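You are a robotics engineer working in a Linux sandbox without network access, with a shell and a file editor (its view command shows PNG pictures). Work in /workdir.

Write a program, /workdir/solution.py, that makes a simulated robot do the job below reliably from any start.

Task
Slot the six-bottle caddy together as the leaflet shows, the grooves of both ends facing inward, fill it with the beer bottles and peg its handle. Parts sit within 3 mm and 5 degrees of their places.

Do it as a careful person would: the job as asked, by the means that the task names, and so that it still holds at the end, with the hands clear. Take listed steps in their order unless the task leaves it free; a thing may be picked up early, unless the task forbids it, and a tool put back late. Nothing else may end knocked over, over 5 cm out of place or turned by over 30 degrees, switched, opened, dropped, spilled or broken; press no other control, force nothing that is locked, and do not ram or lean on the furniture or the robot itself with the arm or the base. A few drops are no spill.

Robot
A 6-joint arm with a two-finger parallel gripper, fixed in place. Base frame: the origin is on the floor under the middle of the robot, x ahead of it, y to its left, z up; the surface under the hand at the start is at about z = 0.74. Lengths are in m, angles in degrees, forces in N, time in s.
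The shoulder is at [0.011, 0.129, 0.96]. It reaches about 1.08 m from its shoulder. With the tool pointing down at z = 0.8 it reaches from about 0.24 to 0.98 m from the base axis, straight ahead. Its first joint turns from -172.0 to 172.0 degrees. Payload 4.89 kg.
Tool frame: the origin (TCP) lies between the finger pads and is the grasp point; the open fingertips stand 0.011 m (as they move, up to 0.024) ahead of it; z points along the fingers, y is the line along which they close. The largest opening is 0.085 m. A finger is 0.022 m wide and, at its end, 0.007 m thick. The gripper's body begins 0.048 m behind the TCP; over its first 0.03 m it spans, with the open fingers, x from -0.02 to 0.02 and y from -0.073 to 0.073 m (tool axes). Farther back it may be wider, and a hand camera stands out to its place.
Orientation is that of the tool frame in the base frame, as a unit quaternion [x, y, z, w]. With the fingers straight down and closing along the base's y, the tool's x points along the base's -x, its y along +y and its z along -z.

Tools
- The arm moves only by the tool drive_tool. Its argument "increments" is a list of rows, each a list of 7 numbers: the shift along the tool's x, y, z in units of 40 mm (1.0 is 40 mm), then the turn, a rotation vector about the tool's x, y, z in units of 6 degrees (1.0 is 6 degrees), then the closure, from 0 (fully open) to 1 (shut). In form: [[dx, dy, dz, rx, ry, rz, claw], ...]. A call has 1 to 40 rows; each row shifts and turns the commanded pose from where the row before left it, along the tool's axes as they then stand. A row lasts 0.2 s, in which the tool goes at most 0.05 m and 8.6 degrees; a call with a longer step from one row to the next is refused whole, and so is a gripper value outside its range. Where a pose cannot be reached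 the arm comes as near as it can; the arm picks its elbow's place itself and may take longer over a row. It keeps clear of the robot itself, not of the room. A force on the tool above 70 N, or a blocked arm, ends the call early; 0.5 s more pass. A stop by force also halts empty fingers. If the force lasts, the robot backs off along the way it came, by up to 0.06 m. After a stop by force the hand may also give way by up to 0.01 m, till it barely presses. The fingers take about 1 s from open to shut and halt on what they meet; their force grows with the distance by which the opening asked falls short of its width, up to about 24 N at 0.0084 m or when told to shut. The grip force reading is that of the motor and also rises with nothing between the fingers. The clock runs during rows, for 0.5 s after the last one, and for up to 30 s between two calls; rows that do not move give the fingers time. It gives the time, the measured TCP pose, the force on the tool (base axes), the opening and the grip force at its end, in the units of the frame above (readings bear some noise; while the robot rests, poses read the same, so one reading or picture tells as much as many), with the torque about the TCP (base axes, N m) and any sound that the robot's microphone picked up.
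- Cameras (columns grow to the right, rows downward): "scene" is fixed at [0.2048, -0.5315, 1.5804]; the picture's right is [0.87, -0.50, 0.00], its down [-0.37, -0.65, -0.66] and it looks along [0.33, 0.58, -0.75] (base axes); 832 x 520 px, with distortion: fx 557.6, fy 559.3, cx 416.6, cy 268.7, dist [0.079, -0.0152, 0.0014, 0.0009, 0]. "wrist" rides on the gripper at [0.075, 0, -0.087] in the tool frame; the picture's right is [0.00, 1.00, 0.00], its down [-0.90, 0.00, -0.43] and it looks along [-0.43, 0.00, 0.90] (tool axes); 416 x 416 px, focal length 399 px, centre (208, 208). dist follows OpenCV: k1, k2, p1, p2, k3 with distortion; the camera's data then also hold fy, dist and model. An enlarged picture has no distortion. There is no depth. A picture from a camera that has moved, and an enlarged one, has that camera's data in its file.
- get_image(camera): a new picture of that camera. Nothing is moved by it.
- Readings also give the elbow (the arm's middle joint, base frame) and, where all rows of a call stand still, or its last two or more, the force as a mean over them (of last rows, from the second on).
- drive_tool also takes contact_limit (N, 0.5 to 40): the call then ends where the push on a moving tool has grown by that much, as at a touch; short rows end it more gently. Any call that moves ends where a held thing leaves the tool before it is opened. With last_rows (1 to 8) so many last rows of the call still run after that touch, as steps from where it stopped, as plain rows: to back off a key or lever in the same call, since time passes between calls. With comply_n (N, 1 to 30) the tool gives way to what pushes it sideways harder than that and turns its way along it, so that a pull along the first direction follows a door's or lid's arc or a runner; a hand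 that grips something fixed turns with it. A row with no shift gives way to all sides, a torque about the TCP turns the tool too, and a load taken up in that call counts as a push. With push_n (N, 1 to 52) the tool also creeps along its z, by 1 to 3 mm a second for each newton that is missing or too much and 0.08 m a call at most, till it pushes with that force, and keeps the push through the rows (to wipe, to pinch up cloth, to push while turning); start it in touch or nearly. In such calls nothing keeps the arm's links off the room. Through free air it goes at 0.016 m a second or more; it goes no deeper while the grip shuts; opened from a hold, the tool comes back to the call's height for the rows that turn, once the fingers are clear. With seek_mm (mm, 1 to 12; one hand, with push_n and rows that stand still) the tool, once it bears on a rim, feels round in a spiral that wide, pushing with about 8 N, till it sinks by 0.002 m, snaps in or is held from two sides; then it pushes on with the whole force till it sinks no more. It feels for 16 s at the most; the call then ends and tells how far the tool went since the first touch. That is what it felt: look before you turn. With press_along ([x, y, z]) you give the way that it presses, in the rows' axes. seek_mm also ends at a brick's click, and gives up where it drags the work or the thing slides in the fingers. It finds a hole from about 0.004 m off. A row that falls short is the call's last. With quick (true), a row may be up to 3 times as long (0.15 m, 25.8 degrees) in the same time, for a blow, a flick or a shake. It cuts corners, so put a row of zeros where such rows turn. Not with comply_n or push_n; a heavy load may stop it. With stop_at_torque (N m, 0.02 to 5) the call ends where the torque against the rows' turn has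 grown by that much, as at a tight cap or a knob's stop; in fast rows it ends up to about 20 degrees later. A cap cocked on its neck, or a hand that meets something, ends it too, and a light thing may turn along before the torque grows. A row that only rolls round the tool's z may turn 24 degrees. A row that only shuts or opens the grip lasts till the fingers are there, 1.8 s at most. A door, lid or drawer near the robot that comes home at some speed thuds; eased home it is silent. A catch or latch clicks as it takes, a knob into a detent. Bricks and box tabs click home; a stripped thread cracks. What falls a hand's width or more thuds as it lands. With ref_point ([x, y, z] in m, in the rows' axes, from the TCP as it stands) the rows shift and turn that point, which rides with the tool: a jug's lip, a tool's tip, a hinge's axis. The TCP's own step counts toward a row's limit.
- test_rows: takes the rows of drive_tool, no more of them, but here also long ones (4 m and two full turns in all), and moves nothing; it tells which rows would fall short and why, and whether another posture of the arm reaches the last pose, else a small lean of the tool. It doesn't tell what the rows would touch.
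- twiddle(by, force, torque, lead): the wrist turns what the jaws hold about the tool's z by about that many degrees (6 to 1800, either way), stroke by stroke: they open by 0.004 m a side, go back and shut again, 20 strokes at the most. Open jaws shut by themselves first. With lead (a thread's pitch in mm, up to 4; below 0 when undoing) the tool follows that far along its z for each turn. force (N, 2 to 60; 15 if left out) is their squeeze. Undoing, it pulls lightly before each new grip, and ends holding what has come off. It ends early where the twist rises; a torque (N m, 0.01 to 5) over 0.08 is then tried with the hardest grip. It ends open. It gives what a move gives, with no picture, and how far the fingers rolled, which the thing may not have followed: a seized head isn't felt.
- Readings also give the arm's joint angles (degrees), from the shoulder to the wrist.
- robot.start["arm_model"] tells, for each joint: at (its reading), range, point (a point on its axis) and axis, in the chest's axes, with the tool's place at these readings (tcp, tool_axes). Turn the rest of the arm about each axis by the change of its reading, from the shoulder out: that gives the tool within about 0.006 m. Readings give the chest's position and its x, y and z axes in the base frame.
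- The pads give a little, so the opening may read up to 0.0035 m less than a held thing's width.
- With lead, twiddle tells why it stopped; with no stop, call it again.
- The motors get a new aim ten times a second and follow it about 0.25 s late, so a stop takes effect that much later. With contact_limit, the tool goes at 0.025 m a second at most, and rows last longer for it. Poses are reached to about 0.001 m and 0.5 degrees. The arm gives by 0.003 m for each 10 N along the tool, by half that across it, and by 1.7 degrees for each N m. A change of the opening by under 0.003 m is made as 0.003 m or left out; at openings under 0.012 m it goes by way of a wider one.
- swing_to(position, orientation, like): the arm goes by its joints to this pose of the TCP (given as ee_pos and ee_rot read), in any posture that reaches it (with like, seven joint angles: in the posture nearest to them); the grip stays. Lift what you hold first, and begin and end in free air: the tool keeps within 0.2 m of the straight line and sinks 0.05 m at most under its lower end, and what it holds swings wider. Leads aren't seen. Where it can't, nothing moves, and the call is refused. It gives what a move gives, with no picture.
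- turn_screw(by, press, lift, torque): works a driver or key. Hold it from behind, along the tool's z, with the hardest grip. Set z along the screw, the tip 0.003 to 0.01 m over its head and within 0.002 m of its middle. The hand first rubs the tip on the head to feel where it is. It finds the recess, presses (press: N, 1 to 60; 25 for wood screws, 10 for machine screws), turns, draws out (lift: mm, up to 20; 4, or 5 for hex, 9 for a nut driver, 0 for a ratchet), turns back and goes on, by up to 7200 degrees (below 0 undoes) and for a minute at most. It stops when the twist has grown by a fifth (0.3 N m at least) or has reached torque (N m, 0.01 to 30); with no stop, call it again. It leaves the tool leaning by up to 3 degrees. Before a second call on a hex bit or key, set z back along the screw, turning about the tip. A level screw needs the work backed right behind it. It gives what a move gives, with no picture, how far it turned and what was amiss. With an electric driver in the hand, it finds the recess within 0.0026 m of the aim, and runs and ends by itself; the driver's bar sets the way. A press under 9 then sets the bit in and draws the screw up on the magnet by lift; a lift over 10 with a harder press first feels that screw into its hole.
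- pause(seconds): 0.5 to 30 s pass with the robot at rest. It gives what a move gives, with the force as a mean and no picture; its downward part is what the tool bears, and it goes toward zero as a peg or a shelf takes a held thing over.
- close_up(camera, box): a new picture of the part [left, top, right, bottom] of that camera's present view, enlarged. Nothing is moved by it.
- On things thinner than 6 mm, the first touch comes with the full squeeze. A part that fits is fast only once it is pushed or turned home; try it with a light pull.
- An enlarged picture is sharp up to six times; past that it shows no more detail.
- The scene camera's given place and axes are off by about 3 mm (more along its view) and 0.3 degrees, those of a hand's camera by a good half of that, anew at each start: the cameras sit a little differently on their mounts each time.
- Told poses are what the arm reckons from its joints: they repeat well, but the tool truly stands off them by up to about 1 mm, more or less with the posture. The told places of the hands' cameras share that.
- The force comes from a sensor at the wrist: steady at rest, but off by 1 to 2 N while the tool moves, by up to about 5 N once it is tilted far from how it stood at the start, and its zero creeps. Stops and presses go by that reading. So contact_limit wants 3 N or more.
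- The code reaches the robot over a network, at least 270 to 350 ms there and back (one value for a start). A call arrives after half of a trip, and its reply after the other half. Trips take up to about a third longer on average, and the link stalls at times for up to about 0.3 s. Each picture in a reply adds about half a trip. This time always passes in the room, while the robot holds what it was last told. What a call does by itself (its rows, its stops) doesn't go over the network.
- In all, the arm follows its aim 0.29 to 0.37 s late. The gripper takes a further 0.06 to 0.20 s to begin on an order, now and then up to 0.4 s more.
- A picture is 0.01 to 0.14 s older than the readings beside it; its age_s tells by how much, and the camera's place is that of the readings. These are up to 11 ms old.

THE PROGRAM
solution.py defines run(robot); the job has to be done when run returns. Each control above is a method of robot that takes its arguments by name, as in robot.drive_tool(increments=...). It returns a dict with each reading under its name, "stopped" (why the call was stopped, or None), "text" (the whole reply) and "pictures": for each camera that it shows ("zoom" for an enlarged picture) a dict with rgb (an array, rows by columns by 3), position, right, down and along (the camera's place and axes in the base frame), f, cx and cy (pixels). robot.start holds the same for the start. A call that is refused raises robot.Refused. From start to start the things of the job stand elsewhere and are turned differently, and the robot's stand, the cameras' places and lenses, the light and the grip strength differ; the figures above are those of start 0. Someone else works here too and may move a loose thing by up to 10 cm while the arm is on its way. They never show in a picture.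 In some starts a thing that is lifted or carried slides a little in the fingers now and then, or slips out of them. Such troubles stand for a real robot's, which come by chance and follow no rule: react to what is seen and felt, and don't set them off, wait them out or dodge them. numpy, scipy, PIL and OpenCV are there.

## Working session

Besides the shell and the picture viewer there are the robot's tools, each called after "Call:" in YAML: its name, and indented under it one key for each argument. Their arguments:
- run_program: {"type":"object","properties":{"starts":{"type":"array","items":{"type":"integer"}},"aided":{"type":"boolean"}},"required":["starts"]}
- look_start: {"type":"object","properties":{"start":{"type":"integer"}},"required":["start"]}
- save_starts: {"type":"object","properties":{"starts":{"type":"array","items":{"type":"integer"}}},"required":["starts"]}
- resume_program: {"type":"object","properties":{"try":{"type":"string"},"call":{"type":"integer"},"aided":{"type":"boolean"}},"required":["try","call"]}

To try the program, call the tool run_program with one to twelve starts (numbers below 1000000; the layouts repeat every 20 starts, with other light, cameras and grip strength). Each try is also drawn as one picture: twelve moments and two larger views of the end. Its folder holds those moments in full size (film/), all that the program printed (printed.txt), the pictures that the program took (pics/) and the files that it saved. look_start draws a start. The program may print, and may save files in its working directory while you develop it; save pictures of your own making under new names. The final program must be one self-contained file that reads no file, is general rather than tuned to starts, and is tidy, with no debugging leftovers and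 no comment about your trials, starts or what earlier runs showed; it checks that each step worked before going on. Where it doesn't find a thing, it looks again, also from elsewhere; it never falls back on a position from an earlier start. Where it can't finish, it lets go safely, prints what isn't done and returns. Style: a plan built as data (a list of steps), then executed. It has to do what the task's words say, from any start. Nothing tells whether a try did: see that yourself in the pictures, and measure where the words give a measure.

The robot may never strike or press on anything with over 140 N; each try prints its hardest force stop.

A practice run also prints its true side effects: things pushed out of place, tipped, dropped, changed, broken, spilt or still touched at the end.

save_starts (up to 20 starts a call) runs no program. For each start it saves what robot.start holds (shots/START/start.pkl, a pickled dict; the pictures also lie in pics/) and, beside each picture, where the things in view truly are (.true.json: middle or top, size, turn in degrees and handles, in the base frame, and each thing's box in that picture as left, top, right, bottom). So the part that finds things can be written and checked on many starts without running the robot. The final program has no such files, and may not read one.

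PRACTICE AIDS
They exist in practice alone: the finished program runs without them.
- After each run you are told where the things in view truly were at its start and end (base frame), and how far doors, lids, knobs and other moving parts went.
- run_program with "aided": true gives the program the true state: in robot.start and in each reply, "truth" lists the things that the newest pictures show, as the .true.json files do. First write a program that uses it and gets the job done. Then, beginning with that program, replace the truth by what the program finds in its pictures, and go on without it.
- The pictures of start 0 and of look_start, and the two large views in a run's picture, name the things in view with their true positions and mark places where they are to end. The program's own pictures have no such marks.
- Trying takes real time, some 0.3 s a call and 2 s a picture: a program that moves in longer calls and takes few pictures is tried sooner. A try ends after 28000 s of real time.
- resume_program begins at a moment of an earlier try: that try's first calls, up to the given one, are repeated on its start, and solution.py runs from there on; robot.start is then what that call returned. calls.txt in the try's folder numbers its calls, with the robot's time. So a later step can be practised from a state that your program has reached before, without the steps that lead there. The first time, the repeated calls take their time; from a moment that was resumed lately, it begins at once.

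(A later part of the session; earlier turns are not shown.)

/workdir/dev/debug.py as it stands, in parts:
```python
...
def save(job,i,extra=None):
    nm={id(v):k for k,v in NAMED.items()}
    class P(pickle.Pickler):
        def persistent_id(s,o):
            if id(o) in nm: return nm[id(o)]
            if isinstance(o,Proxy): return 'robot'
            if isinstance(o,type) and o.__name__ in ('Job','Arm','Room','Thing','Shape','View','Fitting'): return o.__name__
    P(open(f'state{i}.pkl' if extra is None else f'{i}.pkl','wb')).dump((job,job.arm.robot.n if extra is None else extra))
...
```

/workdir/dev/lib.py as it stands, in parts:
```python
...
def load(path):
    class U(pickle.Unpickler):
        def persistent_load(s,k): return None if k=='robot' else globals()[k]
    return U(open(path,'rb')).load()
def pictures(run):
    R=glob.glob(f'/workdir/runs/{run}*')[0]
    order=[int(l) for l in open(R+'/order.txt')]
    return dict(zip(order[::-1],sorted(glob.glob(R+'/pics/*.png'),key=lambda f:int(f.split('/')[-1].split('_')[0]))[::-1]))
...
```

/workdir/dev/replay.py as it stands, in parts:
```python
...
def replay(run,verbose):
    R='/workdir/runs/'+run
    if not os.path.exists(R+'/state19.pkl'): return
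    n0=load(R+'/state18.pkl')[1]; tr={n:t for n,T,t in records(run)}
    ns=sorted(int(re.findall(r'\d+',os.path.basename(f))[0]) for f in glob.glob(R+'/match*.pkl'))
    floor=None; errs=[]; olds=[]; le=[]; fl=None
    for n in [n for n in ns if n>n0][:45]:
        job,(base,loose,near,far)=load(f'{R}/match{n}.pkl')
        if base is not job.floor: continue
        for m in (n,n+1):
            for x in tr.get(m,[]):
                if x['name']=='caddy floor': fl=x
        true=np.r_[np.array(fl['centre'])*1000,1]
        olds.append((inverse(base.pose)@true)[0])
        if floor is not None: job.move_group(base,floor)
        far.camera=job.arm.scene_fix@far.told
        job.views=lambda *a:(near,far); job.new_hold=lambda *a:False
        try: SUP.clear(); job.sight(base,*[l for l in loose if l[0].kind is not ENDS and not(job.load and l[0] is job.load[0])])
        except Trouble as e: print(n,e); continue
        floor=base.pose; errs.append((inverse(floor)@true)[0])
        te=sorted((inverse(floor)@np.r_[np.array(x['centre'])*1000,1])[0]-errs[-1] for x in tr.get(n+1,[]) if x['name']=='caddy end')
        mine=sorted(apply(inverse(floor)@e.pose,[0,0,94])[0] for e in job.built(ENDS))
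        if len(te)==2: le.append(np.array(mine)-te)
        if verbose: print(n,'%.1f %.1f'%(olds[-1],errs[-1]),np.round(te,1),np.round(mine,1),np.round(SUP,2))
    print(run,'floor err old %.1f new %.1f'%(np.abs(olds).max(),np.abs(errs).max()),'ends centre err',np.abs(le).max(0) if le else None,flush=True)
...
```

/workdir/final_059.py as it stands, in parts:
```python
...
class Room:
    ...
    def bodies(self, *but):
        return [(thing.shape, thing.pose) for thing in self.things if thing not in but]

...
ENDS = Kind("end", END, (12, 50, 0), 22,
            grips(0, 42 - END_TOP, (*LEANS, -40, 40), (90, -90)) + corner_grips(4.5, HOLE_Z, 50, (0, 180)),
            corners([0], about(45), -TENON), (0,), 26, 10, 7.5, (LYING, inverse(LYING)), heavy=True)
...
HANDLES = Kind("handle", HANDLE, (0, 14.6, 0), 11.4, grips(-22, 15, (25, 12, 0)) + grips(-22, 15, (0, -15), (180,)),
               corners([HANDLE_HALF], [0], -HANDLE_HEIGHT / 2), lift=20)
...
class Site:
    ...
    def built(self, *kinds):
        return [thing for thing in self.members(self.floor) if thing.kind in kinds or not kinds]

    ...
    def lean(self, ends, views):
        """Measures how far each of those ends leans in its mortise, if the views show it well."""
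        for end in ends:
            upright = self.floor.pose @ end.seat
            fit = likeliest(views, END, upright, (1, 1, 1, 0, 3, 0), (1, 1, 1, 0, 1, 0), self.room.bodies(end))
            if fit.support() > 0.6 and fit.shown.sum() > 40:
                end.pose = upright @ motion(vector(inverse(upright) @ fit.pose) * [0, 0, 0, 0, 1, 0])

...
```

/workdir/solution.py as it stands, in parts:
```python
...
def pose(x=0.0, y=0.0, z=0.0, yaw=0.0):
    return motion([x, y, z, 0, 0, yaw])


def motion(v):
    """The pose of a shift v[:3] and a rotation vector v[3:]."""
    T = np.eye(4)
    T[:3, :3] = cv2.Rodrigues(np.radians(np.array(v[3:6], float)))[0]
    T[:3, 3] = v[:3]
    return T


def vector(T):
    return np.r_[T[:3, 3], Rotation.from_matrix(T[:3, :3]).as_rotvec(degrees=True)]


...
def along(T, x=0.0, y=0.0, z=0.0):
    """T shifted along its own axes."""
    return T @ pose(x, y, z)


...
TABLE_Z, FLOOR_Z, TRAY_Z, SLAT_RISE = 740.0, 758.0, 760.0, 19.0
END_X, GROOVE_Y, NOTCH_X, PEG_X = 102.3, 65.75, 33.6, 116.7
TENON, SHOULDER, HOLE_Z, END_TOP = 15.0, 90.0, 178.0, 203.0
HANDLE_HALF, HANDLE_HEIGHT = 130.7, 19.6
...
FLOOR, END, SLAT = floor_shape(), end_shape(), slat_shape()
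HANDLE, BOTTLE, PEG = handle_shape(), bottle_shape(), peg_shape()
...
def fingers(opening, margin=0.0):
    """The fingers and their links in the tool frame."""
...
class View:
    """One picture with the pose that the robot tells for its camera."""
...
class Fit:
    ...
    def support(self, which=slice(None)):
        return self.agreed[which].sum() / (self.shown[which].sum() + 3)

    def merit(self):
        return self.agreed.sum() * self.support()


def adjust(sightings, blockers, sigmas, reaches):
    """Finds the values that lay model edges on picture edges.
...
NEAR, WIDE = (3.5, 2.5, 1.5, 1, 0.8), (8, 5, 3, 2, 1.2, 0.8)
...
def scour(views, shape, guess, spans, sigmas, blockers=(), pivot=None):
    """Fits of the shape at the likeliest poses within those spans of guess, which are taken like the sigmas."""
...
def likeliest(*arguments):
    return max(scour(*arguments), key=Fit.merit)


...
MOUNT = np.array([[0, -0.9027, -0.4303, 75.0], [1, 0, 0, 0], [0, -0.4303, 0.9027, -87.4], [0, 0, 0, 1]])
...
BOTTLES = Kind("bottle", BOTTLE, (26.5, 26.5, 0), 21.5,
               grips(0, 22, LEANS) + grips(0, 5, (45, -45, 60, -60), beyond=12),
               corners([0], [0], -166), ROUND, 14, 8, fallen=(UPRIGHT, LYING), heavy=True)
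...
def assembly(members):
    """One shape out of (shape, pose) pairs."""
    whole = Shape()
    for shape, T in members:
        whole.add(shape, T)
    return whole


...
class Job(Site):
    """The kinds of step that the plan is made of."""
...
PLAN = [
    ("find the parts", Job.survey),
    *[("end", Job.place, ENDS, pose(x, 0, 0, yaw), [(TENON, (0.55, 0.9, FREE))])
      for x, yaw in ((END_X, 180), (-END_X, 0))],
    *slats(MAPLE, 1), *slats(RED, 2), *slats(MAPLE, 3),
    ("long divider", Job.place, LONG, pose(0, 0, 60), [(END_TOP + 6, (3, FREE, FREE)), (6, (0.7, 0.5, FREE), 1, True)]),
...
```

View /workdir/view/240_drag.png

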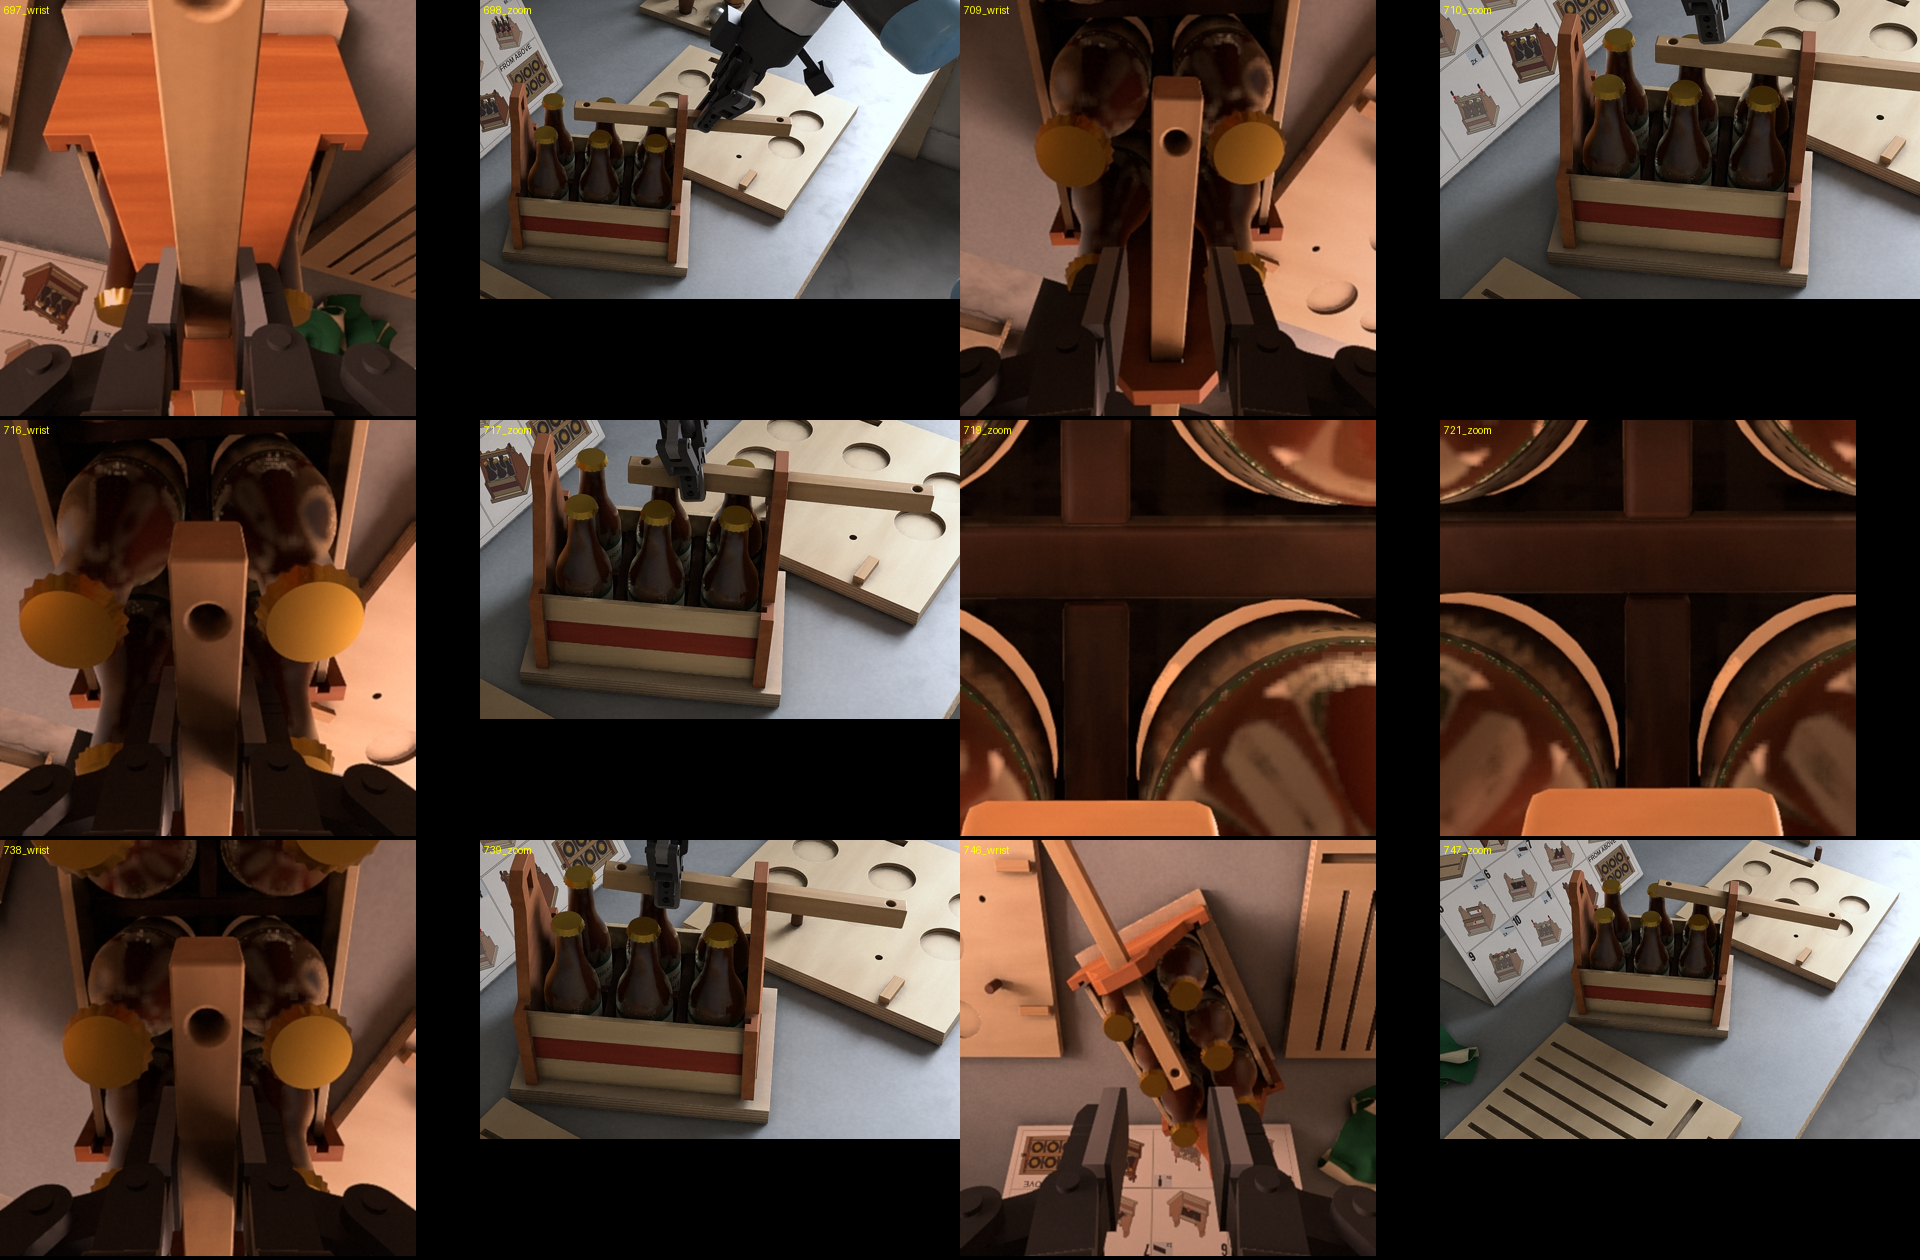

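```bash
cd /workdir; cat > /tmp/p240.py <<'E'
import sys,json; sys.path.insert(0,'/workdir')
import numpy as np
from final_059 import *
from PIL import Image
np.set_printoptions(precision=1,suppress=True,linewidth=200)
def pic(run,n):
    import glob
    f=glob.glob(f'/workdir/runs/{run}/pics/{n:03d}_*.json')[0]
    d=json.load(open(f)); d['rgb']=np.array(Image.open(f[:-4]+'png').convert('RGB')); return d
if __name__=='__main__':
    F=pose(628,85,FLOOR_Z,27)
    for n in (697,709,712,714,716,719,721,738,756,759,761,763,766,768,771,786):
        v=View(pic('059_start240',n)); T=inverse(F)@v.told@inverse(MOUNT)
        print(n,T[:3,3],'lean %.1f'%np.degrees(np.arctan2(T[0,2],-T[2,2])))
    print(HOLE_Z,HANDLE_HEIGHT,FLOOR_Z)
E
python3 /tmp/p240.py; grep -n -A6 "SECOND_HOLDS =" solution.py; grep -n -E "^(IN_HAND|SLID|AT_REST|LEANING|FLAT|SCENE|GROUP|NEAR|WIDE)" solution.py; grep -n -A14 "^def likeliest" solution.py;  grep -n -A25 "^def scour" solution.py
```

```text
697 [-128.9    1.2  197. ] lean 25.4
709 [-17.1  -2.6 230.5] lean -9.6
712 [-18.   -2.8 229.6] lean -9.6
714 [-25.4  -3.7 185. ] lean -9.1
716 [-25.4  -3.7 185.1] lean -9.1
719 [-29.4  -0.2 198.2] lean -0.3
721 [-29.4  -0.5 198.6] lean -0.0
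738 [ 16.9  -0.5 198.2] lean 0.7
756 [-15.7  -0.9 250.3] lean 7.5
759 [-18.7  -0.3 252.2] lean 7.5
761 [-12.4  -1.2 206.5] lean 7.5
763 [-12.4  -1.2 206.6] lean 7.5
766 [-10.7  -1.4 197.5] lean -0.3
768 [ 61.9  -0.6 197.3] lean -0.4
771 [ 62.3  -0.7 198.7] lean 0.2
786 [101.4  -0.2 198.3] lean 0.4
178.0 19.6 758.0
981:SECOND_HOLDS = grips(HANDLE_HALF - 65, 15, (0, -15, 15), (180,)) + grips(HANDLE_HALF - 65, 15, (15, 0))
982-
983-# What each tray holds, in the frame of the middle of its top.
984-BOARD_TRAY = ([(MAPLE, pose(41, y, SLAT_RISE)) for y in range(-102, 69, 34)]
985-              + [(LONG, pose(-138, 0, 57, 90)), (SHORT, pose(-94, -73, 51, 90)), (SHORT, pose(-94, 73, 51, 90)),
986-                 (ENDS, pose(59, 118, 0, -90))])
987-BOTTLE_TRAY = ([(BOTTLES, pose(x, y, 160)) for y in (18, -58) for x in (-101, -1, 99)]
447:NEAR, WIDE = (3.5, 2.5, 1.5, 1, 0.8), (8, 5, 3, 2, 1.2, 0.8)
448:FLAT = (6, 6, 0.5, 0, 0, 3)
1032:AT_REST, ASKEW = (1.5, 1.5, 0.3, 0.1, 0.1, 0.5), (3, 3, 2, 3, 3, 3)
1033:IN_HAND, SLID = (0.7, 0.8, 0.4, 0.2, 0.6, 0.2), (1.5, 0.8, 3, 0.2, 2, 0.2)
1034:LEANING = (0.3, 0.3, 0.1, 0.1, 0.7, 0.2)
1035:GROUP, SCENE = (1.5, 1.5, 0.7, 0.08, 0.08, 1), (1.5, 1.5, 1.5, 0.12, 0.12, 0.12)
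520:def likeliest(*arguments):
521-    return max(scour(*arguments), key=Fit.merit)
522-
523-
524-def edge_field(view, xs, ys, z, cell):
525-    """The edge directions on the level z, on a grid."""
526-    fine = [(v[:, None] + np.array([-1, 1]) * cell / 4).ravel().astype(np.float32) for v in (xs, ys)]
527-    to_camera = inverse(view.camera).astype(np.float32)
528-    pixels = view.pixels(fine[0][:, None, None] * to_camera[:3, 0] + fine[1][None, :, None] * to_camera[:3, 1]
529-                         + z * to_camera[:3, 2] + to_camera[:3, 3])
530-    field = edge_directions([view.sample(pixels, layer) for layer in view.layers], 1.2, view.inside(pixels))
531-    return cv2.resize(field, (len(ys), len(xs)), interpolation=cv2.INTER_AREA)
532-
533-
534-def search(views, shape, stances, xs, ys, cell, count, possible=None):
495:def scour(views, shape, guess, spans, sigmas, blockers=(), pivot=None):
496-    """Fits of the shape at the likeliest poses within those spans of guess, which are taken like the sigmas."""
497-    pivot, rng, models = levelled(guess) if pivot is None else pivot, np.random.default_rng(0), []
498-    for view in views:
499-        points, _, _, scales, _, tangents = visible_edges(view, shape, guess, blockers, 8)
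500-        if len(points):
501-            field = edge_directions(view.layers, 1.1 / scales.mean(), view.unexplained)
502-            models.append((view, np.stack([points, points + tangents]), field))
503-    tries = np.zeros((1, 6))
504-    for share in (1, 0.15, 0.05):
505-        jitter = rng.uniform(-share, share, (6000, 6)) * spans
506-        tries = np.r_[tries, np.clip(rng.choice(tries, len(jitter)) + jitter, -np.array(spans), spans)]
507-        turns, moves = Rotation.from_rotvec(np.radians(tries[:, 3:])), np.tile(np.eye(4), (len(tries), 1, 1))
508-        moves[:, :3, :3], moves[:, :3, 3] = turns.as_matrix(), turns.apply(tries[:, :3])
509-        poses, scores = pivot @ moves @ inverse(pivot) @ guess, np.zeros(len(tries))
510-        for view, points, field in models:
511-            local = inverse(view.camera) @ poses
512-            here, ahead = view.pixels(points[:, None] @ local[:, :3, :3].transpose(0, 2, 1) + local[:, None, :3, 3])
513-            angle = 2 * np.arctan2(*np.moveaxis(ahead - here, 2, 0))
514-            scores += (view.sample(here, field) * np.dstack([np.cos(angle), np.sin(angle)])).sum((1, 2))
515-        order = np.argsort(-scores)[:150]
516-        tries = tries[order]
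517-    return [fit_pose(views, shape, T, sigmas, blockers, NEAR[1:], pivot) for T in apart(shape, poses[order], 2, 4)]
518-
519-
520-def likeliest(*arguments):
```

```bash
cd /workdir; python3 - <<'E'
from PIL import Image, ImageDraw
import json
P='runs/059_start240/pics/'
N=['702_zoom','704_zoom','707_zoom','710_zoom','717_zoom','739_zoom']
W=Image.new('RGB',(3*640,2*480))
for i,n in enumerate(N):
    im=Image.open(P+n+'.png').convert('RGB'); im.thumbnail((640,480)); ImageDraw.Draw(im).text((4,4),n,fill=(255,255,0))
    W.paste(im,((i%3)*640,(i//3)*480))
W.save('view/240_drag2.png')
E
for r in runs/05[5-8]_start*; do awk -v r=$r '/^STEP 19/{f=1} /^STEP 20/{f=0} f&&/SLID|rehold/{print r,$0}' $r/log.txt 2>/dev/null; done | head -40
```

```text
(no output)
```

View /workdir/view/240_drag2.png

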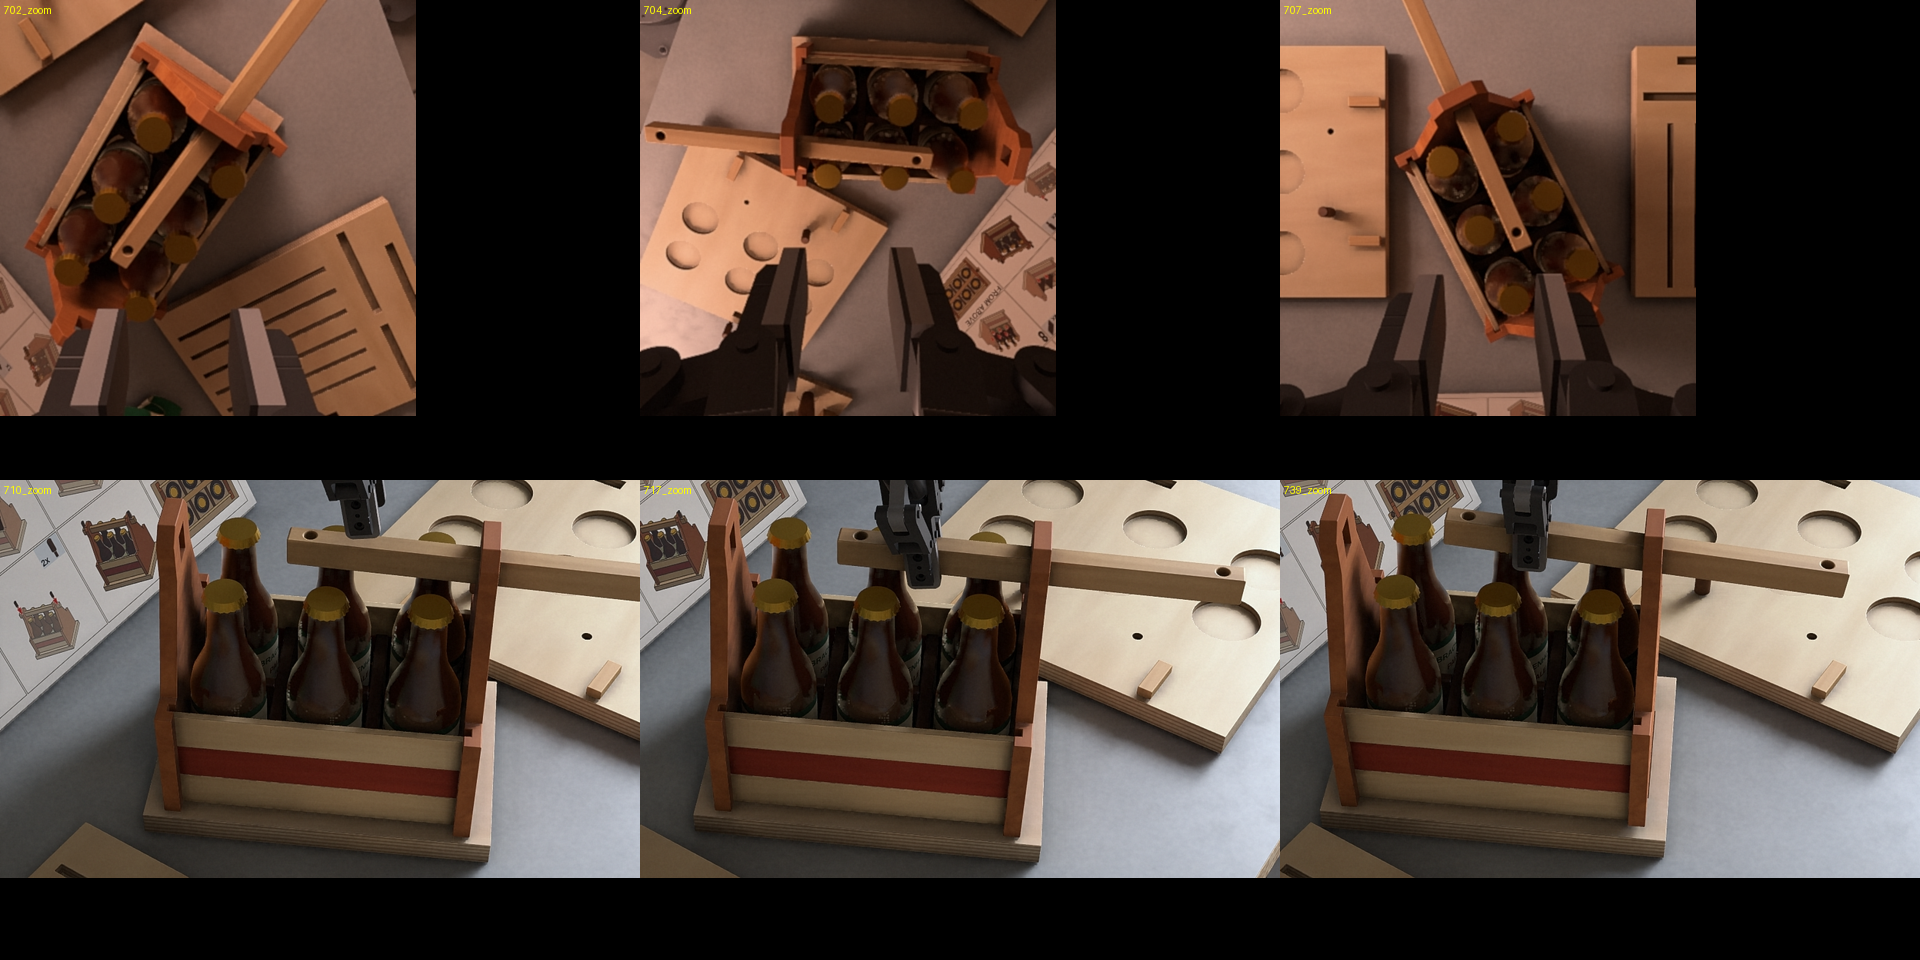

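```bash
cd /workdir; cat > /tmp/f240.py <<'E'
exec(open('/tmp/p240.py').read().split("if __name__")[0])
np.set_printoptions(precision=2,suppress=True,linewidth=200)
run='059_start240'
def hv(n,w=30):
    v=View(pic(run,n)); v.camera=v.told; v.tool=v.told@inverse(MOUNT); v.blockers=[(fingers(w,2.0),v.tool)]; return v
F=pose(628,85,FLOOR_Z,27)
parts=[(FLOOR,np.eye(4))]+[(a[0].shape,a[1]) for n,act,*a in PLAN if act is Job.place and a[0] is not BOTTLES]
bottles=[(a[0].shape,a[1]) for n,act,*a in PLAN if act is Job.place and a[0] is BOTTLES]
G=assembly(parts)
views=[hv(n) for n in (702,704,707)]
def seen_by(view): return lambda v: view.camera @ inverse(view.told @ motion(v[6:])) @ F @ motion(v[:6])
fit=adjust([(v,G,seen_by(v)) for v in views],[(s,F@T) for s,T in bottles],(3,3,1,.05,.05,1,2,2,2,.25,.25,.25),WIDE)
print(fit.values,fit.support())
fix=motion(fit.values[6:]); F=F@motion(fit.values[:6])
for v in views: v.camera=v.told@fix
others=[(s,F@T) for s,T in parts+bottles]
seat=F@pose(z=HOLE_Z+HANDLE_HEIGHT/2); 
level,hole=along(seat,-END_X),along(seat,-END_X,0,-HANDLE_HEIGHT/2)
for spans,sig in (((22,1,0,0,9,1),(2,.7,1,.5,1,1)),((22,1,3,0,14,2),(2,1,2,.5,2,1))):
    print('spans',spans)
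    for f in scour(views,HANDLE,level,spans,sig,others,hole):
        print('  ',vector(inverse(level)@f.pose),'sup %.2f merit %.1f'%(f.support(),f.merit()),f.agreed,f.shown)
far=View(pic(run,717)); far.camera=far.told; far.blockers=[]
g=likeliest([far],G,F,(10,10,10,0,0,0),(5,5,5,.3,.3,.3),[(s,F@T) for s,T in bottles]); print('far',g.support(),vector(inverse(F)@g.pose))
far.camera=F@inverse(g.pose)@far.told
for f in scour([far],HANDLE,level,(22,1,0,0,14,1),(2,.3,.3,.5,2,.3),others,hole): print('  far',vector(inverse(level)@f.pose),'sup %.2f'%f.support())
for f in scour(views+[far],HANDLE,level,(22,1,0,0,14,1),(2,.7,1,.5,1,1),others,hole): print('  all',vector(inverse(level)@f.pose),'sup %.2f'%f.support(),f.agreed,f.shown)
E
python3 /tmp/f240.py; sed -n 450,494p solution.py; grep -n -B1 -A8 "^HANDLES\|^HANDLE " solution.py; grep -n -A12 "^class Fit" solution.py | head -20
```

```text
[ 0.98 -0.16  1.55  0.    0.01  0.1  -0.04 -0.59  4.7   0.04 -0.06  0.05] 0.7457332678431309
spans (22, 1, 0, 0, 9, 1)
   [ 9.87 -0.32 -1.7  -0.04  9.32 -1.42] sup 0.49 merit 105.8 [95.85 62.7  59.4 ] [152. 167. 127.]
spans (22, 1, 3, 0, 14, 2)
   [ 0.21 -0.   -1.62  0.01 -0.59 -2.78] sup 0.64 merit 182.8 [ 84.29 115.    85.  ] [149. 168. 122.]
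   [ 0.22 -0.01 -1.49  0.   -0.58 -2.8 ] sup 0.65 merit 186.7 [ 86.29 116.    85.  ] [149. 168. 122.]
   [ 0.21 -0.03 -1.76  0.02 -0.62 -2.77] sup 0.64 merit 180.3 [ 85.3 113.   84. ] [149. 167. 123.]
   [ 0.24  0.   -1.62  0.02 -0.54 -2.79] sup 0.65 merit 183.6 [ 85.54 114.    85.  ] [149. 167. 122.]
far 0.8458080558447508 [ 1.24  7.99  2.71 -0.11  0.13  0.12]
  far [-0.52  1.12 -0.22 -0.03 -2.72  0.82] sup 0.81
  far [-1.49  1.16 -0.22 -0.04 -1.94 -0.12] sup 0.80
  far [ 0.53  1.12 -0.15 -0.03 -1.47 -0.88] sup 0.85
  all [-1.42 -0.26  0.18 -0.01 -3.02 -1.68] sup 0.51 [ 57.65 110.    47.   145.86] [148. 168. 124. 270.]
  all [-0.34  1.34 -0.46 -0.03 -0.76 -1.84] sup 0.65 [ 81.48  93.57  63.54 225.7 ] [149. 167. 122. 271.]

def fit_pose(views, shape, guess, sigmas, blockers=(), reaches=NEAR, pivot=None):
    """The pose near guess at which the shape matches the views; sigmas are in the pivot's axes, or in level ones."""
    def place(values):
        return about_frame(levelled(guess) if pivot is None else pivot, values) @ guess

    fit = adjust([(view, shape, place) for view in views], blockers, sigmas, reaches)
    fit.pose = place(fit.values)
    return fit


def evidence(views, shape, T, blockers):
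    """The share of the shape's edges that the views show plainly, along that one of its axes that has the least."""
    shown, plain = np.zeros(3), np.zeros(3)
    for view in views:
        points, pixels, normals, scales, _, tangents = visible_edges(view, shape, T, blockers)
        if len(points):
            offsets, strength = find_edges(view, pixels, normals, np.maximum(1.2 / scales, 1.5))
            near = np.abs(offsets * scales) < np.hypot(0.7, scales)
            axes = np.abs(tangents).argmax(1)
            shown += np.bincount(axes, minlength=3)
            plain += np.bincount(axes, near * np.clip((strength - 0.1) / 0.15, 0, 1), 3)
    return (plain / (shown + 1))[shown >= min(np.median(shown), 20)].min()


def edge_directions(layers, blur, mask):
    """How strongly and in which direction edges run that all layers have, as doubled-angle vectors."""
    slopes = np.array([[cv2.Sobel(layer, -1, k, 1 - k, scale=0.125) for k in (0, 1)] for layer in layers])
    (xx, xy), (_, yy) = np.einsum("aijk,bijk->abij", slopes[0], slopes[0])
    energy = (slopes ** 2).sum((1, 4)).min(0)
    weight = mask * energy / (energy + 0.06) / (xx + yy + 1e-6)
    return cv2.GaussianBlur(np.dstack([(yy - xx) * weight, -2 * xy * weight]), (0, 0), blur)


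def apart(shape, poses, distance, count):
    """The first few of the poses that lie well apart."""
    chosen = []
    for T in poses:
        if all(travel(shape, T, other) > distance for other in chosen):
            chosen.append(T)
        if len(chosen) == count:
            break
    return chosen


974-               corners([0], [0], -166), ROUND, 14, 8, fallen=(UPRIGHT, LYING), heavy=True)
975:HANDLES = Kind("handle", HANDLE, (0, 14.6, 0), 11.4, grips(-22, 15, (25, 12, 0)) + grips(-22, 15, (0, -15), (180,)),
976-               corners([HANDLE_HALF], [0], -HANDLE_HEIGHT / 2), lift=20)
977-PEGS = Kind("peg", PEG, (13, 13, 0), 15, grips(0, 10, (0,)) + corner_grips(5, -7, 10) + grips(0, 8, (-10,)),
978-            corners([0], [0], -43.5), ROUND, 26, 12, 7.5, (UPRIGHT, LYING),
979-            side_holds=[along(tool_pose([5, 0, -22], 0, lean), x=-11, z=-fingertip(10)) @ pose(yaw=turn)
980-                        for lean in (92, 105, 120) for turn in (0, 180)])
981-SECOND_HOLDS = grips(HANDLE_HALF - 65, 15, (0, -15, 15), (180,)) + grips(HANDLE_HALF - 65, 15, (15, 0))
982-
983-# What each tray holds, in the frame of the middle of its top.
392:class Fit:
393-    """Fitted values; for each sighting, the edge points in view and those that agree."""
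394-    values: np.ndarray
395-    shown: np.ndarray
396-    agreed: np.ndarray
397-    pose: np.ndarray = None
398-
399-    def support(self, which=slice(None)):
400-        return self.agreed[which].sum() / (self.shown[which].sum() + 3)
401-
402-    def merit(self):
403-        return self.agreed.sum() * self.support()
404-
--
1421:class Fitting:
1422-    """Brings the held part along a straight way to its seat on a base; left is how far it still has to go."""
1423-
1424-    def __init__(self, site, base, seat, way, start=None):
1425-        self.site, self.arm, self.base, self.seat, self.way = site, site.arm, base, seat, way
1426-        self.part, self.felt = site.load[0], np.eye(4)
```

```bash
cd /workdir; nproc; ls runs/058_start236 | grep -v match | head -40; grep -n "^STEP" runs/058_start236/log.txt | tail -6; cat dev/util.py | head -40; cat dev/hv.py | head -40; sed -n 405,447p solution.py
```

```text
2
calls.txt
film
film.png
fits.pkl
log.txt
order.txt
pics
printed.txt
solution.py
state0.pkl
state1.pkl
state10.pkl
state11.pkl
state12.pkl
state13.pkl
state14.pkl
state15.pkl
state16.pkl
state17.pkl
state18.pkl
state19.pkl
state2.pkl
state20.pkl
state21.pkl
state22.pkl
state23.pkl
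state3.pkl
state4.pkl
state5.pkl
state6.pkl
state7.pkl
state8.pkl
state9.pkl
trouble717.pkl
truth.pkl
606:STEP 17 bottle call 527 real 1126 cpu 96
649:STEP 18 handle, first end call 560 real 1206 cpu 102
689:STEP 19 handle, second end call 598 real 1298 cpu 108
747:STEP 20 peg call 655 real 1451 cpu 123
773:STEP 21 peg call 678 real 1502 cpu 129
802:STEP 22 check that the handle is centred call 703 real 1552 cpu 136
import cv2,json,numpy as np,glob
def load(n):
    p=json.load(open(n+'.json'))
    for k in('position','right','down','along'): p[k]=np.array(p[k])
    p['rgb']=cv2.imread(n+'.png')[...,::-1].copy()
    return p
def proj(pic,P):
    P=np.atleast_2d(P)-pic['position']
    z=P@pic['along']
    return np.stack([pic['cx']+pic['f']*(P@pic['right'])/z, pic['cy']+pic['f']*(P@pic['down'])/z],-1)
def ortho(pics,o,u,v,su,sv,res=0.0002):
    o,u,v=map(np.array,(o,u,v))
    U,V=np.meshgrid(np.arange(su[0],su[1],res),np.arange(sv[1],sv[0],-res))
    P=o+U[...,None]*u+V[...,None]*v
    out=np.zeros(U.shape+(3,),np.uint8)
    for p in pics:
        q=proj(p,P.reshape(-1,3)).reshape(U.shape+(2,)).astype(np.float32)-0.5
        h,w=p['rgb'].shape[:2]
        m=(q[...,0]>=-0.5)&(q[...,0]<=w-.5)&(q[...,1]>=-0.5)&(q[...,1]<=h-.5)
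        im=cv2.remap(p['rgb'],q[...,0],q[...,1],cv2.INTER_LINEAR,borderMode=cv2.BORDER_REPLICATE)
        out[m]=im[m]
    out=np.ascontiguousarray(out)
    for x in np.arange(np.ceil(su[0]*100),su[1]*100):
        c=int(round((x/100-su[0])/res)); cv2.line(out,(c,0),(c,12),(0,255,0),1); cv2.putText(out,str(int(x*10)),(c-10,24),0,0.35,(0,255,0),1)
        for y in np.arange(np.ceil(sv[0]*100),sv[1]*100):
            r=int(round((sv[1]-y/100)/res)); cv2.drawMarker(out,(c,r),(0,255,255),cv2.MARKER_CROSS,3,1)
    for y in np.arange(np.ceil(sv[0]*100),sv[1]*100):
        r=int(round((sv[1]-y/100)/res)); cv2.line(out,(0,r),(12,r),(0,255,0),1); cv2.putText(out,str(int(y*10)),(14,r+4),0,0.35,(0,255,0),1)
    return out
def tiles(n): return [load(f[:-4]) for f in sorted(glob.glob(n+'_[0-9][0-9].png'))]
def stitch(n):
    t=tiles(n); k=int(round(len(t)**.5))
    return np.vstack([np.hstack([t[i*k+j]['rgb'] for j in range(k)]) for i in range(k)])
def write(n,im): cv2.imwrite(n,np.ascontiguousarray(im[...,::-1]))
exec(open('/workdir/dev/holdtest.py').read().split("if __name__")[0])
import os
want=[int(a) for a in sys.argv[2:]]; ims=[]
for n,k,job,base,loose,near,far in episodes(sys.argv[1]):
    if n not in want: continue
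    job.match(base,loose,near,far); part,pads=job.load[0],job.arm.pads(); views=near,far.since(job.backdrop); others=job.room.bodies(part)
    fits=scour(views,part.shape,part.pose,eval(os.environ.get("SP","(5,0,16,0,20,0)")),SLID,others,pads)
    for f in fits: print(n,rel(job,f.pose,job.gripped),f.agreed.round(),f.shown)
    best=max(fits,key=lambda f:f.agreed.sum())
    for v in views:
        px=v.project(apply(part.pose,part.shape.skin)); px=np.clip(px,0,v.size); lo,hi=px.min(0),px.max(0); side=(hi-lo).max()*1.15; c=(lo+hi)/2; k=700/side
        M=np.array([[k,0,350-k*(c[0]-.5)-.5],[0,k,350-k*(c[1]-.5)-.5]]); im=cv2.warpAffine(v.rgb,M,(700,700),flags=cv2.INTER_CUBIC)
        for p in visible_edges(v,part.shape,best.pose,others)[1]:
            q=(p-c)*k+350-.5; cv2.circle(im,(int(q[0]*16),int(q[1]*16)),16,(0,255,0),-1,cv2.LINE_AA,4)
        ims.append(im)
write('p',grid(ims,2))

def adjust(sightings, blockers, sigmas, reaches):
    """Finds the values that lay model edges on picture edges.

    A sighting is (view, shape, place); place(values) is the shape's pose as that view sees it.
    sigmas tell how far each value may be from zero, reaches how far (mm) each round looks.
    """
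    sigmas = np.array(sigmas, float)
    free = np.flatnonzero(sigmas > 0)
    values = np.zeros(len(sigmas))
    for reach in reaches:
        found = []
        for k, (view, shape, place) in enumerate(sightings):
            others = [*blockers, *((s, at(values)) for v, s, at in sightings if v.rgb is view.rgb and at is not place)]
            points, pixels, normals, scales, weights, _ = visible_edges(view, shape, place(values), others)
            if len(points):
                offsets, strength = find_edges(view, pixels, normals, np.maximum(reach / scales, 1.5))
                goal = (pixels * normals).sum(1) + offsets
                found.append((view, place, points, normals, goal, scales, weights, strength, np.full(len(goal), k)))
        if not found:
            return Fit(values, np.zeros(len(sightings)), np.zeros(len(sightings)))

        def misses(v):
            return np.concatenate([((view.project(apply(place(v), points)) * normals).sum(1) - goal) * scales
                                   for view, place, points, normals, goal, scales, *_ in found])

        scales, weights, strength, owner = (np.concatenate([f[k] for f in found]) for k in (5, 6, 7, 8))
        trust = np.clip((strength - 0.04) / 0.2, 0, 1)
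        noise = np.hypot(0.15, 0.35 * scales)
        miss = misses(values)
        slopes = np.column_stack([(misses(values + 0.01 * np.eye(len(values))[k]) - miss) / 0.01 for k in free])
        change = np.zeros(len(free))
        for width in (1.0, 0.6, 0.4, 0.3, 0.3, 0.3):
            rest = miss + slopes @ change
            weight = weights * trust / (1 + (rest / np.maximum(width * reach, noise)) ** 2) ** 2
            normal = slopes.T @ (slopes * weight[:, None]) + np.diag(sigmas[free] ** -2)
            change = -np.linalg.solve(normal, slopes.T @ (weight * miss) + values[free] / sigmas[free] ** 2)
        values[free] += change
    agree = (np.abs(miss + slopes @ change) < np.hypot(0.5, 0.8 * scales)) * np.clip(2 * trust, 0, 1)
    return Fit(values, *(np.bincount(owner, w, len(sightings)) for w in (np.ones(len(owner)), agree)))


NEAR, WIDE = (3.5, 2.5, 1.5, 1, 0.8), (8, 5, 3, 2, 1.2, 0.8)
```

```bash
cd /workdir; cat > /tmp/yaw.py <<'E'
import sys,json,glob,pickle,re; sys.path.insert(0,'/workdir')
import numpy as np, final_059 as M
from final_059 import *
from PIL import Image
np.set_printoptions(precision=1,suppress=True,linewidth=200)
def _setstate(s,d): s.__dict__.update(d)
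View.__setstate__=_setstate
def restore(path):
    class U(pickle.Unpickler):
        def persistent_load(s,k): return None if k=='robot' else getattr(M,k)
        def find_class(s,m,n): return getattr(M,n) if hasattr(M,n) and not m.startswith(('numpy','scipy')) else super().find_class(m,n)
    return U(open(path,'rb')).load()
for run in sys.argv[1:]:
    try: job,n0=restore(run+'/state19.pkl')
    except Exception as e: print(run,repr(e)); continue
    order=[int(l) for l in open(run+'/order.txt')]
    files=[f for f in sorted(glob.glob(run+'/pics/*.json'),key=lambda f:int(f.split('/')[-1].split('_')[0])) if not f.split('/')[-1].startswith('000')]
    views=[]
    for n,f in zip(order,files):
        if n>n0 and len(views)<3:
            d=json.load(open(f)); d['rgb']=np.array(Image.open(f[:-4]+'png').convert('RGB'))
            v=View(d); v.camera=v.told@job.arm.hand_fix; v.tool=v.told@inverse(MOUNT); v.blockers=[(fingers(round(job.arm.width),2.0),v.tool)]; views.append(v)
    handle,=job.built(HANDLES); seat=job.floor.pose@handle.seat; ahead=(inverse(seat)@handle.pose)[0,3]
    level,hole=along(seat,ahead),along(seat,-END_X,0,-HANDLE_HEIGHT/2)
    job.lean(job.built(ENDS),views); out=[]
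    for spans,sig in (((22,1,0,0,9,1),(2,.7,1,.5,1,1)),((22,1,0,0,9,6),(2,.7,1,.5,1,1))):
        f=likeliest(views,HANDLE,level,spans,sig,job.room.bodies(handle),hole)
        out+=[vector(inverse(level)@f.pose),'%.2f |'%f.support()]
    print(run[5:],*out,flush=True)
E
(python3 /tmp/yaw.py runs/058_start* runs/056_start* > /tmp/y1.txt 2>&1 &  python3 /tmp/yaw.py runs/057_start* runs/055_start* > /tmp/y2.txt 2>&1; wait); cat /tmp/y1.txt /tmp/y2.txt; sed -i 's/((22,1,3,0,14,2),(2,1,2,.5,2,1))/((22,1,0,0,9,6),(2,.7,1,.5,1,1))/' /tmp/f240.py; python3 /tmp/f240.py | head -9
```

```text
058_start230 [-7.5  0.  -1.1  0.1  0.2  0. ] 0.73 | [-7.5  0.1 -1.1  0.1  0.2  0. ] 0.71 |
058_start231 [-7.5 -0.1 -0.1 -0.1 -0.2 -0.5] 0.88 | [-7.5 -0.1 -0.2 -0.1 -0.2 -0.5] 0.89 |
058_start232 [ 1.1 -0.5 -0.  -0.1 -0.6 -0.2] 0.82 | [ 0.9 -0.4  0.  -0.1 -0.7 -0.2] 0.82 |
058_start233 [ 0.5 -1.   0.4  0.1  0.2 -0.1] 0.89 | [ 0.5 -1.   0.4  0.1  0.2 -0.1] 0.89 |
058_start234 [-6.3 -0.4  0.2 -0.1 -0.   0.2] 0.83 | [-6.3 -0.5  0.2 -0.1  0.   0.2] 0.84 |
058_start235 [-1.8 -0.4 -0.2 -0.1  0.2 -0.6] 0.72 | [-1.9 -0.4 -0.2 -0.1  0.1 -0.6] 0.73 |
058_start236 [ 0.3  0.6 -0.2  0.1  5.1 -0. ] 0.74 | [ 0.3  0.6 -0.2  0.1  5.1 -0. ] 0.74 |
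058_start241 [-0.7 -0.3  0.2 -0.2 -0.3  0.1] 0.89 | [-0.7 -0.2  0.2 -0.2 -0.3  0.1] 0.89 |
058_start261 [-0.5  0.1 -0.1  0.2  0.1 -0.2] 0.93 | [-0.6  0.  -0.1  0.2  0.  -0.2] 0.94 |
058_start281 [-5.1 -0.3  0.3 -0.2 -0.5 -0.3] 0.79 | [-5.1 -0.3  0.3 -0.2 -0.4 -0.3] 0.80 |
056_start199 [-0.1  0.3  0.3  0.  -0.2  0.7] 0.76 | [-0.2  0.4  0.1  0.  -0.4  0.7] 0.79 |
056_start200 [-0.6  0.9 -0.5 -0.  -0.2  0.3] 0.82 | [-0.6  0.9 -0.4 -0.  -0.2  0.3] 0.84 |
056_start201 [-7.   0.3 -0.3 -0.2 -0.5 -0. ] 0.81 | [-7.1  0.3 -0.2 -0.2 -0.7 -0. ] 0.81 |
056_start202 [ 0.7 -0.8  0.2 -0.1 -0.1 -0.1] 0.70 | [ 0.7 -0.8  0.4 -0.1  0.1 -0.1] 0.72 |
056_start203 [ 1.4  0.1 -0.3  0.   4.7 -0.1] 0.69 | [ 1.4  0.  -0.3  0.   4.7 -0.1] 0.70 |
056_start204 [ 0.5 -0.4  0.  -0.1 -0.1 -0. ] 0.94 | [ 0.5 -0.4  0.1 -0.1 -0.  -0. ] 0.94 |
056_start209 [-6.1 -0.8  0.3  0.  -0.  -0.3] 0.68 | [-6.1 -0.8  0.3  0.  -0.  -0.3] 0.67 |
056_start211 [-0.5 -0.7 -0.4 -0.1 -0.1 -0.5] 0.96 | [-0.5 -0.7 -0.4 -0.1 -0.1 -0.5] 0.96 |
056_start212 [-7.8 -0.5  0.4  0.1 -0.4  0.3] 0.75 | [-7.7 -0.5  0.4  0.1 -0.3  0.3] 0.75 |
056_start215 [-4.5  0.6 -0.1 -0.1 -0.1 -0.2] 0.88 | [-4.5  0.6 -0.1 -0.1 -0.1 -0.2] 0.87 |
056_start216 [-6.2 -0.   0.1  0.1  0.1  0.2] 0.86 | [-6.2  0.   0.1  0.1  0.1  0.2] 0.86 |
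056_start217 [-7.2 -0.1  0.1 -0.1  0.5 -1.3] 0.80 | [-7.2 -0.1  0.3 -0.1  0.8 -1.3] 0.80 |
057_start218 [-5.8 -0.8 -0.4 -0.1  0.  -0.2] 0.86 | [-5.8 -0.8 -0.4 -0.1  0.  -0.2] 0.86 |
057_start219 [-1.5 -0.4 -0.4  0.   5.2 -0.2] 0.94 | [-1.4 -0.4 -0.4  0.   5.2 -0.2] 0.94 |
057_start220 [-1.3 -0.3 -0.   0.  -0.4  0.3] 0.95 | [-1.4 -0.3 -0.   0.  -0.5  0.3] 0.95 |
057_start221 [-5.8 -0.4 -0.5 -0.  -0.1 -0.3] 0.75 | [-6.  -0.4 -0.4 -0.1 -0.4 -0.4] 0.76 |
057_start222 [-5.4 -0.5  0.  -0.1 -0.2 -0.6] 0.87 | [-5.4 -0.5  0.1 -0.1 -0.  -0.5] 0.88 |
057_start223 [-4.8 -0.8 -1.1  0.1 -0.1  0.2] 0.97 | [-4.8 -0.8 -1.1  0.1 -0.1  0.2] 0.97 |
057_start224 [ 0.4 -0.6  0.  -0.2  0.4 -0.1] 0.94 | [ 0.4 -0.6  0.  -0.2  0.4 -0.1] 0.94 |
057_start225 [-1.2  0.5  0.6 -0.2 -0.3 -0.1] 0.83 | [-1.2  0.5  0.5 -0.2 -0.4 -0.1] 0.83 |
057_start226 [-5.9  0.2 -0.  -0.1  0.2 -0. ] 0.91 | [-5.9  0.2 -0.2 -0.1  0.1 -0. ] 0.92 |
057_start227 [-0.  -0.3 -0.  -0.1 -0.2  0. ] 0.92 | [-0.  -0.3 -0.  -0.1 -0.2 -0. ] 0.92 |
057_start228 [-5.3 -1.4 -0.3 -0.  -0.7 -0.2] 0.73 | [-5.3 -1.4 -0.3 -0.  -0.7 -0.2] 0.74 |
057_start229 [ 0.8 -0.8 -0.3  0.   5.3  0.2] 0.67 | [ 0.8 -0.8 -0.3  0.   5.3  0.2] 0.67 |
055_start187 [ 1.9  0.6 -0.2  0.2  5.1  0.2] 0.94 | [ 1.9  0.6 -0.1  0.2  5.1  0.2] 0.94 |
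055_start188 [-6.2 -0.  -0.2 -0.1 -0.6  0.1] 0.76 | [-6.2 -0.  -0.2 -0.1 -0.6  0.1] 0.75 |
055_start189 [-7.  -0.4  0.2  0.1 -0.2  0.7] 0.77 | [-7.  -0.4  0.2  0.1 -0.1  0.7] 0.78 |
055_start190 [ 0.6  0.7  0.   0.1 -0.2  0.2] 0.90 | [ 0.6  0.8  0.   0.1 -0.1  0.2] 0.91 |
055_start191 [ 0.3 -0.7  0.2 -0.1 -0.6  0.2] 0.64 | [ 0.3 -0.7  0.3 -0.1 -0.5  0.2] 0.64 |
055_start192 [-5.3 -0.4 -0.3 -0.1 -0.2 -0.1] 0.98 | [-5.3 -0.4 -0.3 -0.1 -0.2 -0.1] 0.98 |
055_start193 [ 0.7 -0.8  0.6 -0.   0.   0.3] 0.77 | [ 0.6 -0.8  0.7 -0.  -0.1  0.3] 0.80 |
055_start194 [-2.1 -0.2  0.2 -0.1 -0.2 -0.5] 0.79 | [-2.1 -0.2  0.1 -0.1 -0.2 -0.5] 0.80 |
055_start195 [-1.5 -0.4 -0.2 -0.1  0.  -0.3] 0.94 | [-1.4 -0.4 -0.2 -0.1  0.1 -0.3] 0.94 |
055_start196 [-5.6 -0.6  0.1  0.  -0.2  0.6] 0.69 | [-5.6 -0.6  0.1  0.  -0.2  0.6] 0.69 |
055_start197 [ 0.7 -0.3  0.1  0.   0.2 -0. ] 0.95 | [ 0.7 -0.3  0.1  0.1  0.2 -0. ] 0.95 |
055_start198 [-0.1  0.3  0.1 -0.2 -0.2  0.2] 0.87 | [-0.2  0.3  0.1 -0.2 -0.3  0.2] 0.87 |
[ 0.98 -0.16  1.55  0.    0.01  0.1  -0.04 -0.59  4.7   0.04 -0.06  0.05] 0.7457332678431309
spans (22, 1, 0, 0, 9, 1)
   [ 9.87 -0.32 -1.7  -0.04  9.32 -1.42] sup 0.49 merit 105.8 [95.85 62.7  59.4 ] [152. 167. 127.]
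spans (22, 1, 0, 0, 9, 6)
   [ 0.22 -0.15 -0.39 -0.08 -0.14 -3.03] sup 0.76 merit 254.0 [137.31 130.76  67.  ] [150. 167. 122.]
   [ 0.1  -0.04 -0.52 -0.11 -0.48 -2.95] sup 0.75 merit 246.0 [108.24 137.9   84.  ] [150. 168. 122.]
far 0.8458080558447508 [ 1.24  7.99  2.71 -0.11  0.13  0.12]
  far [-0.52  1.12 -0.22 -0.03 -2.72  0.82] sup 0.81
  far [-1.49  1.16 -0.22 -0.04 -1.94 -0.12] sup 0.80
```

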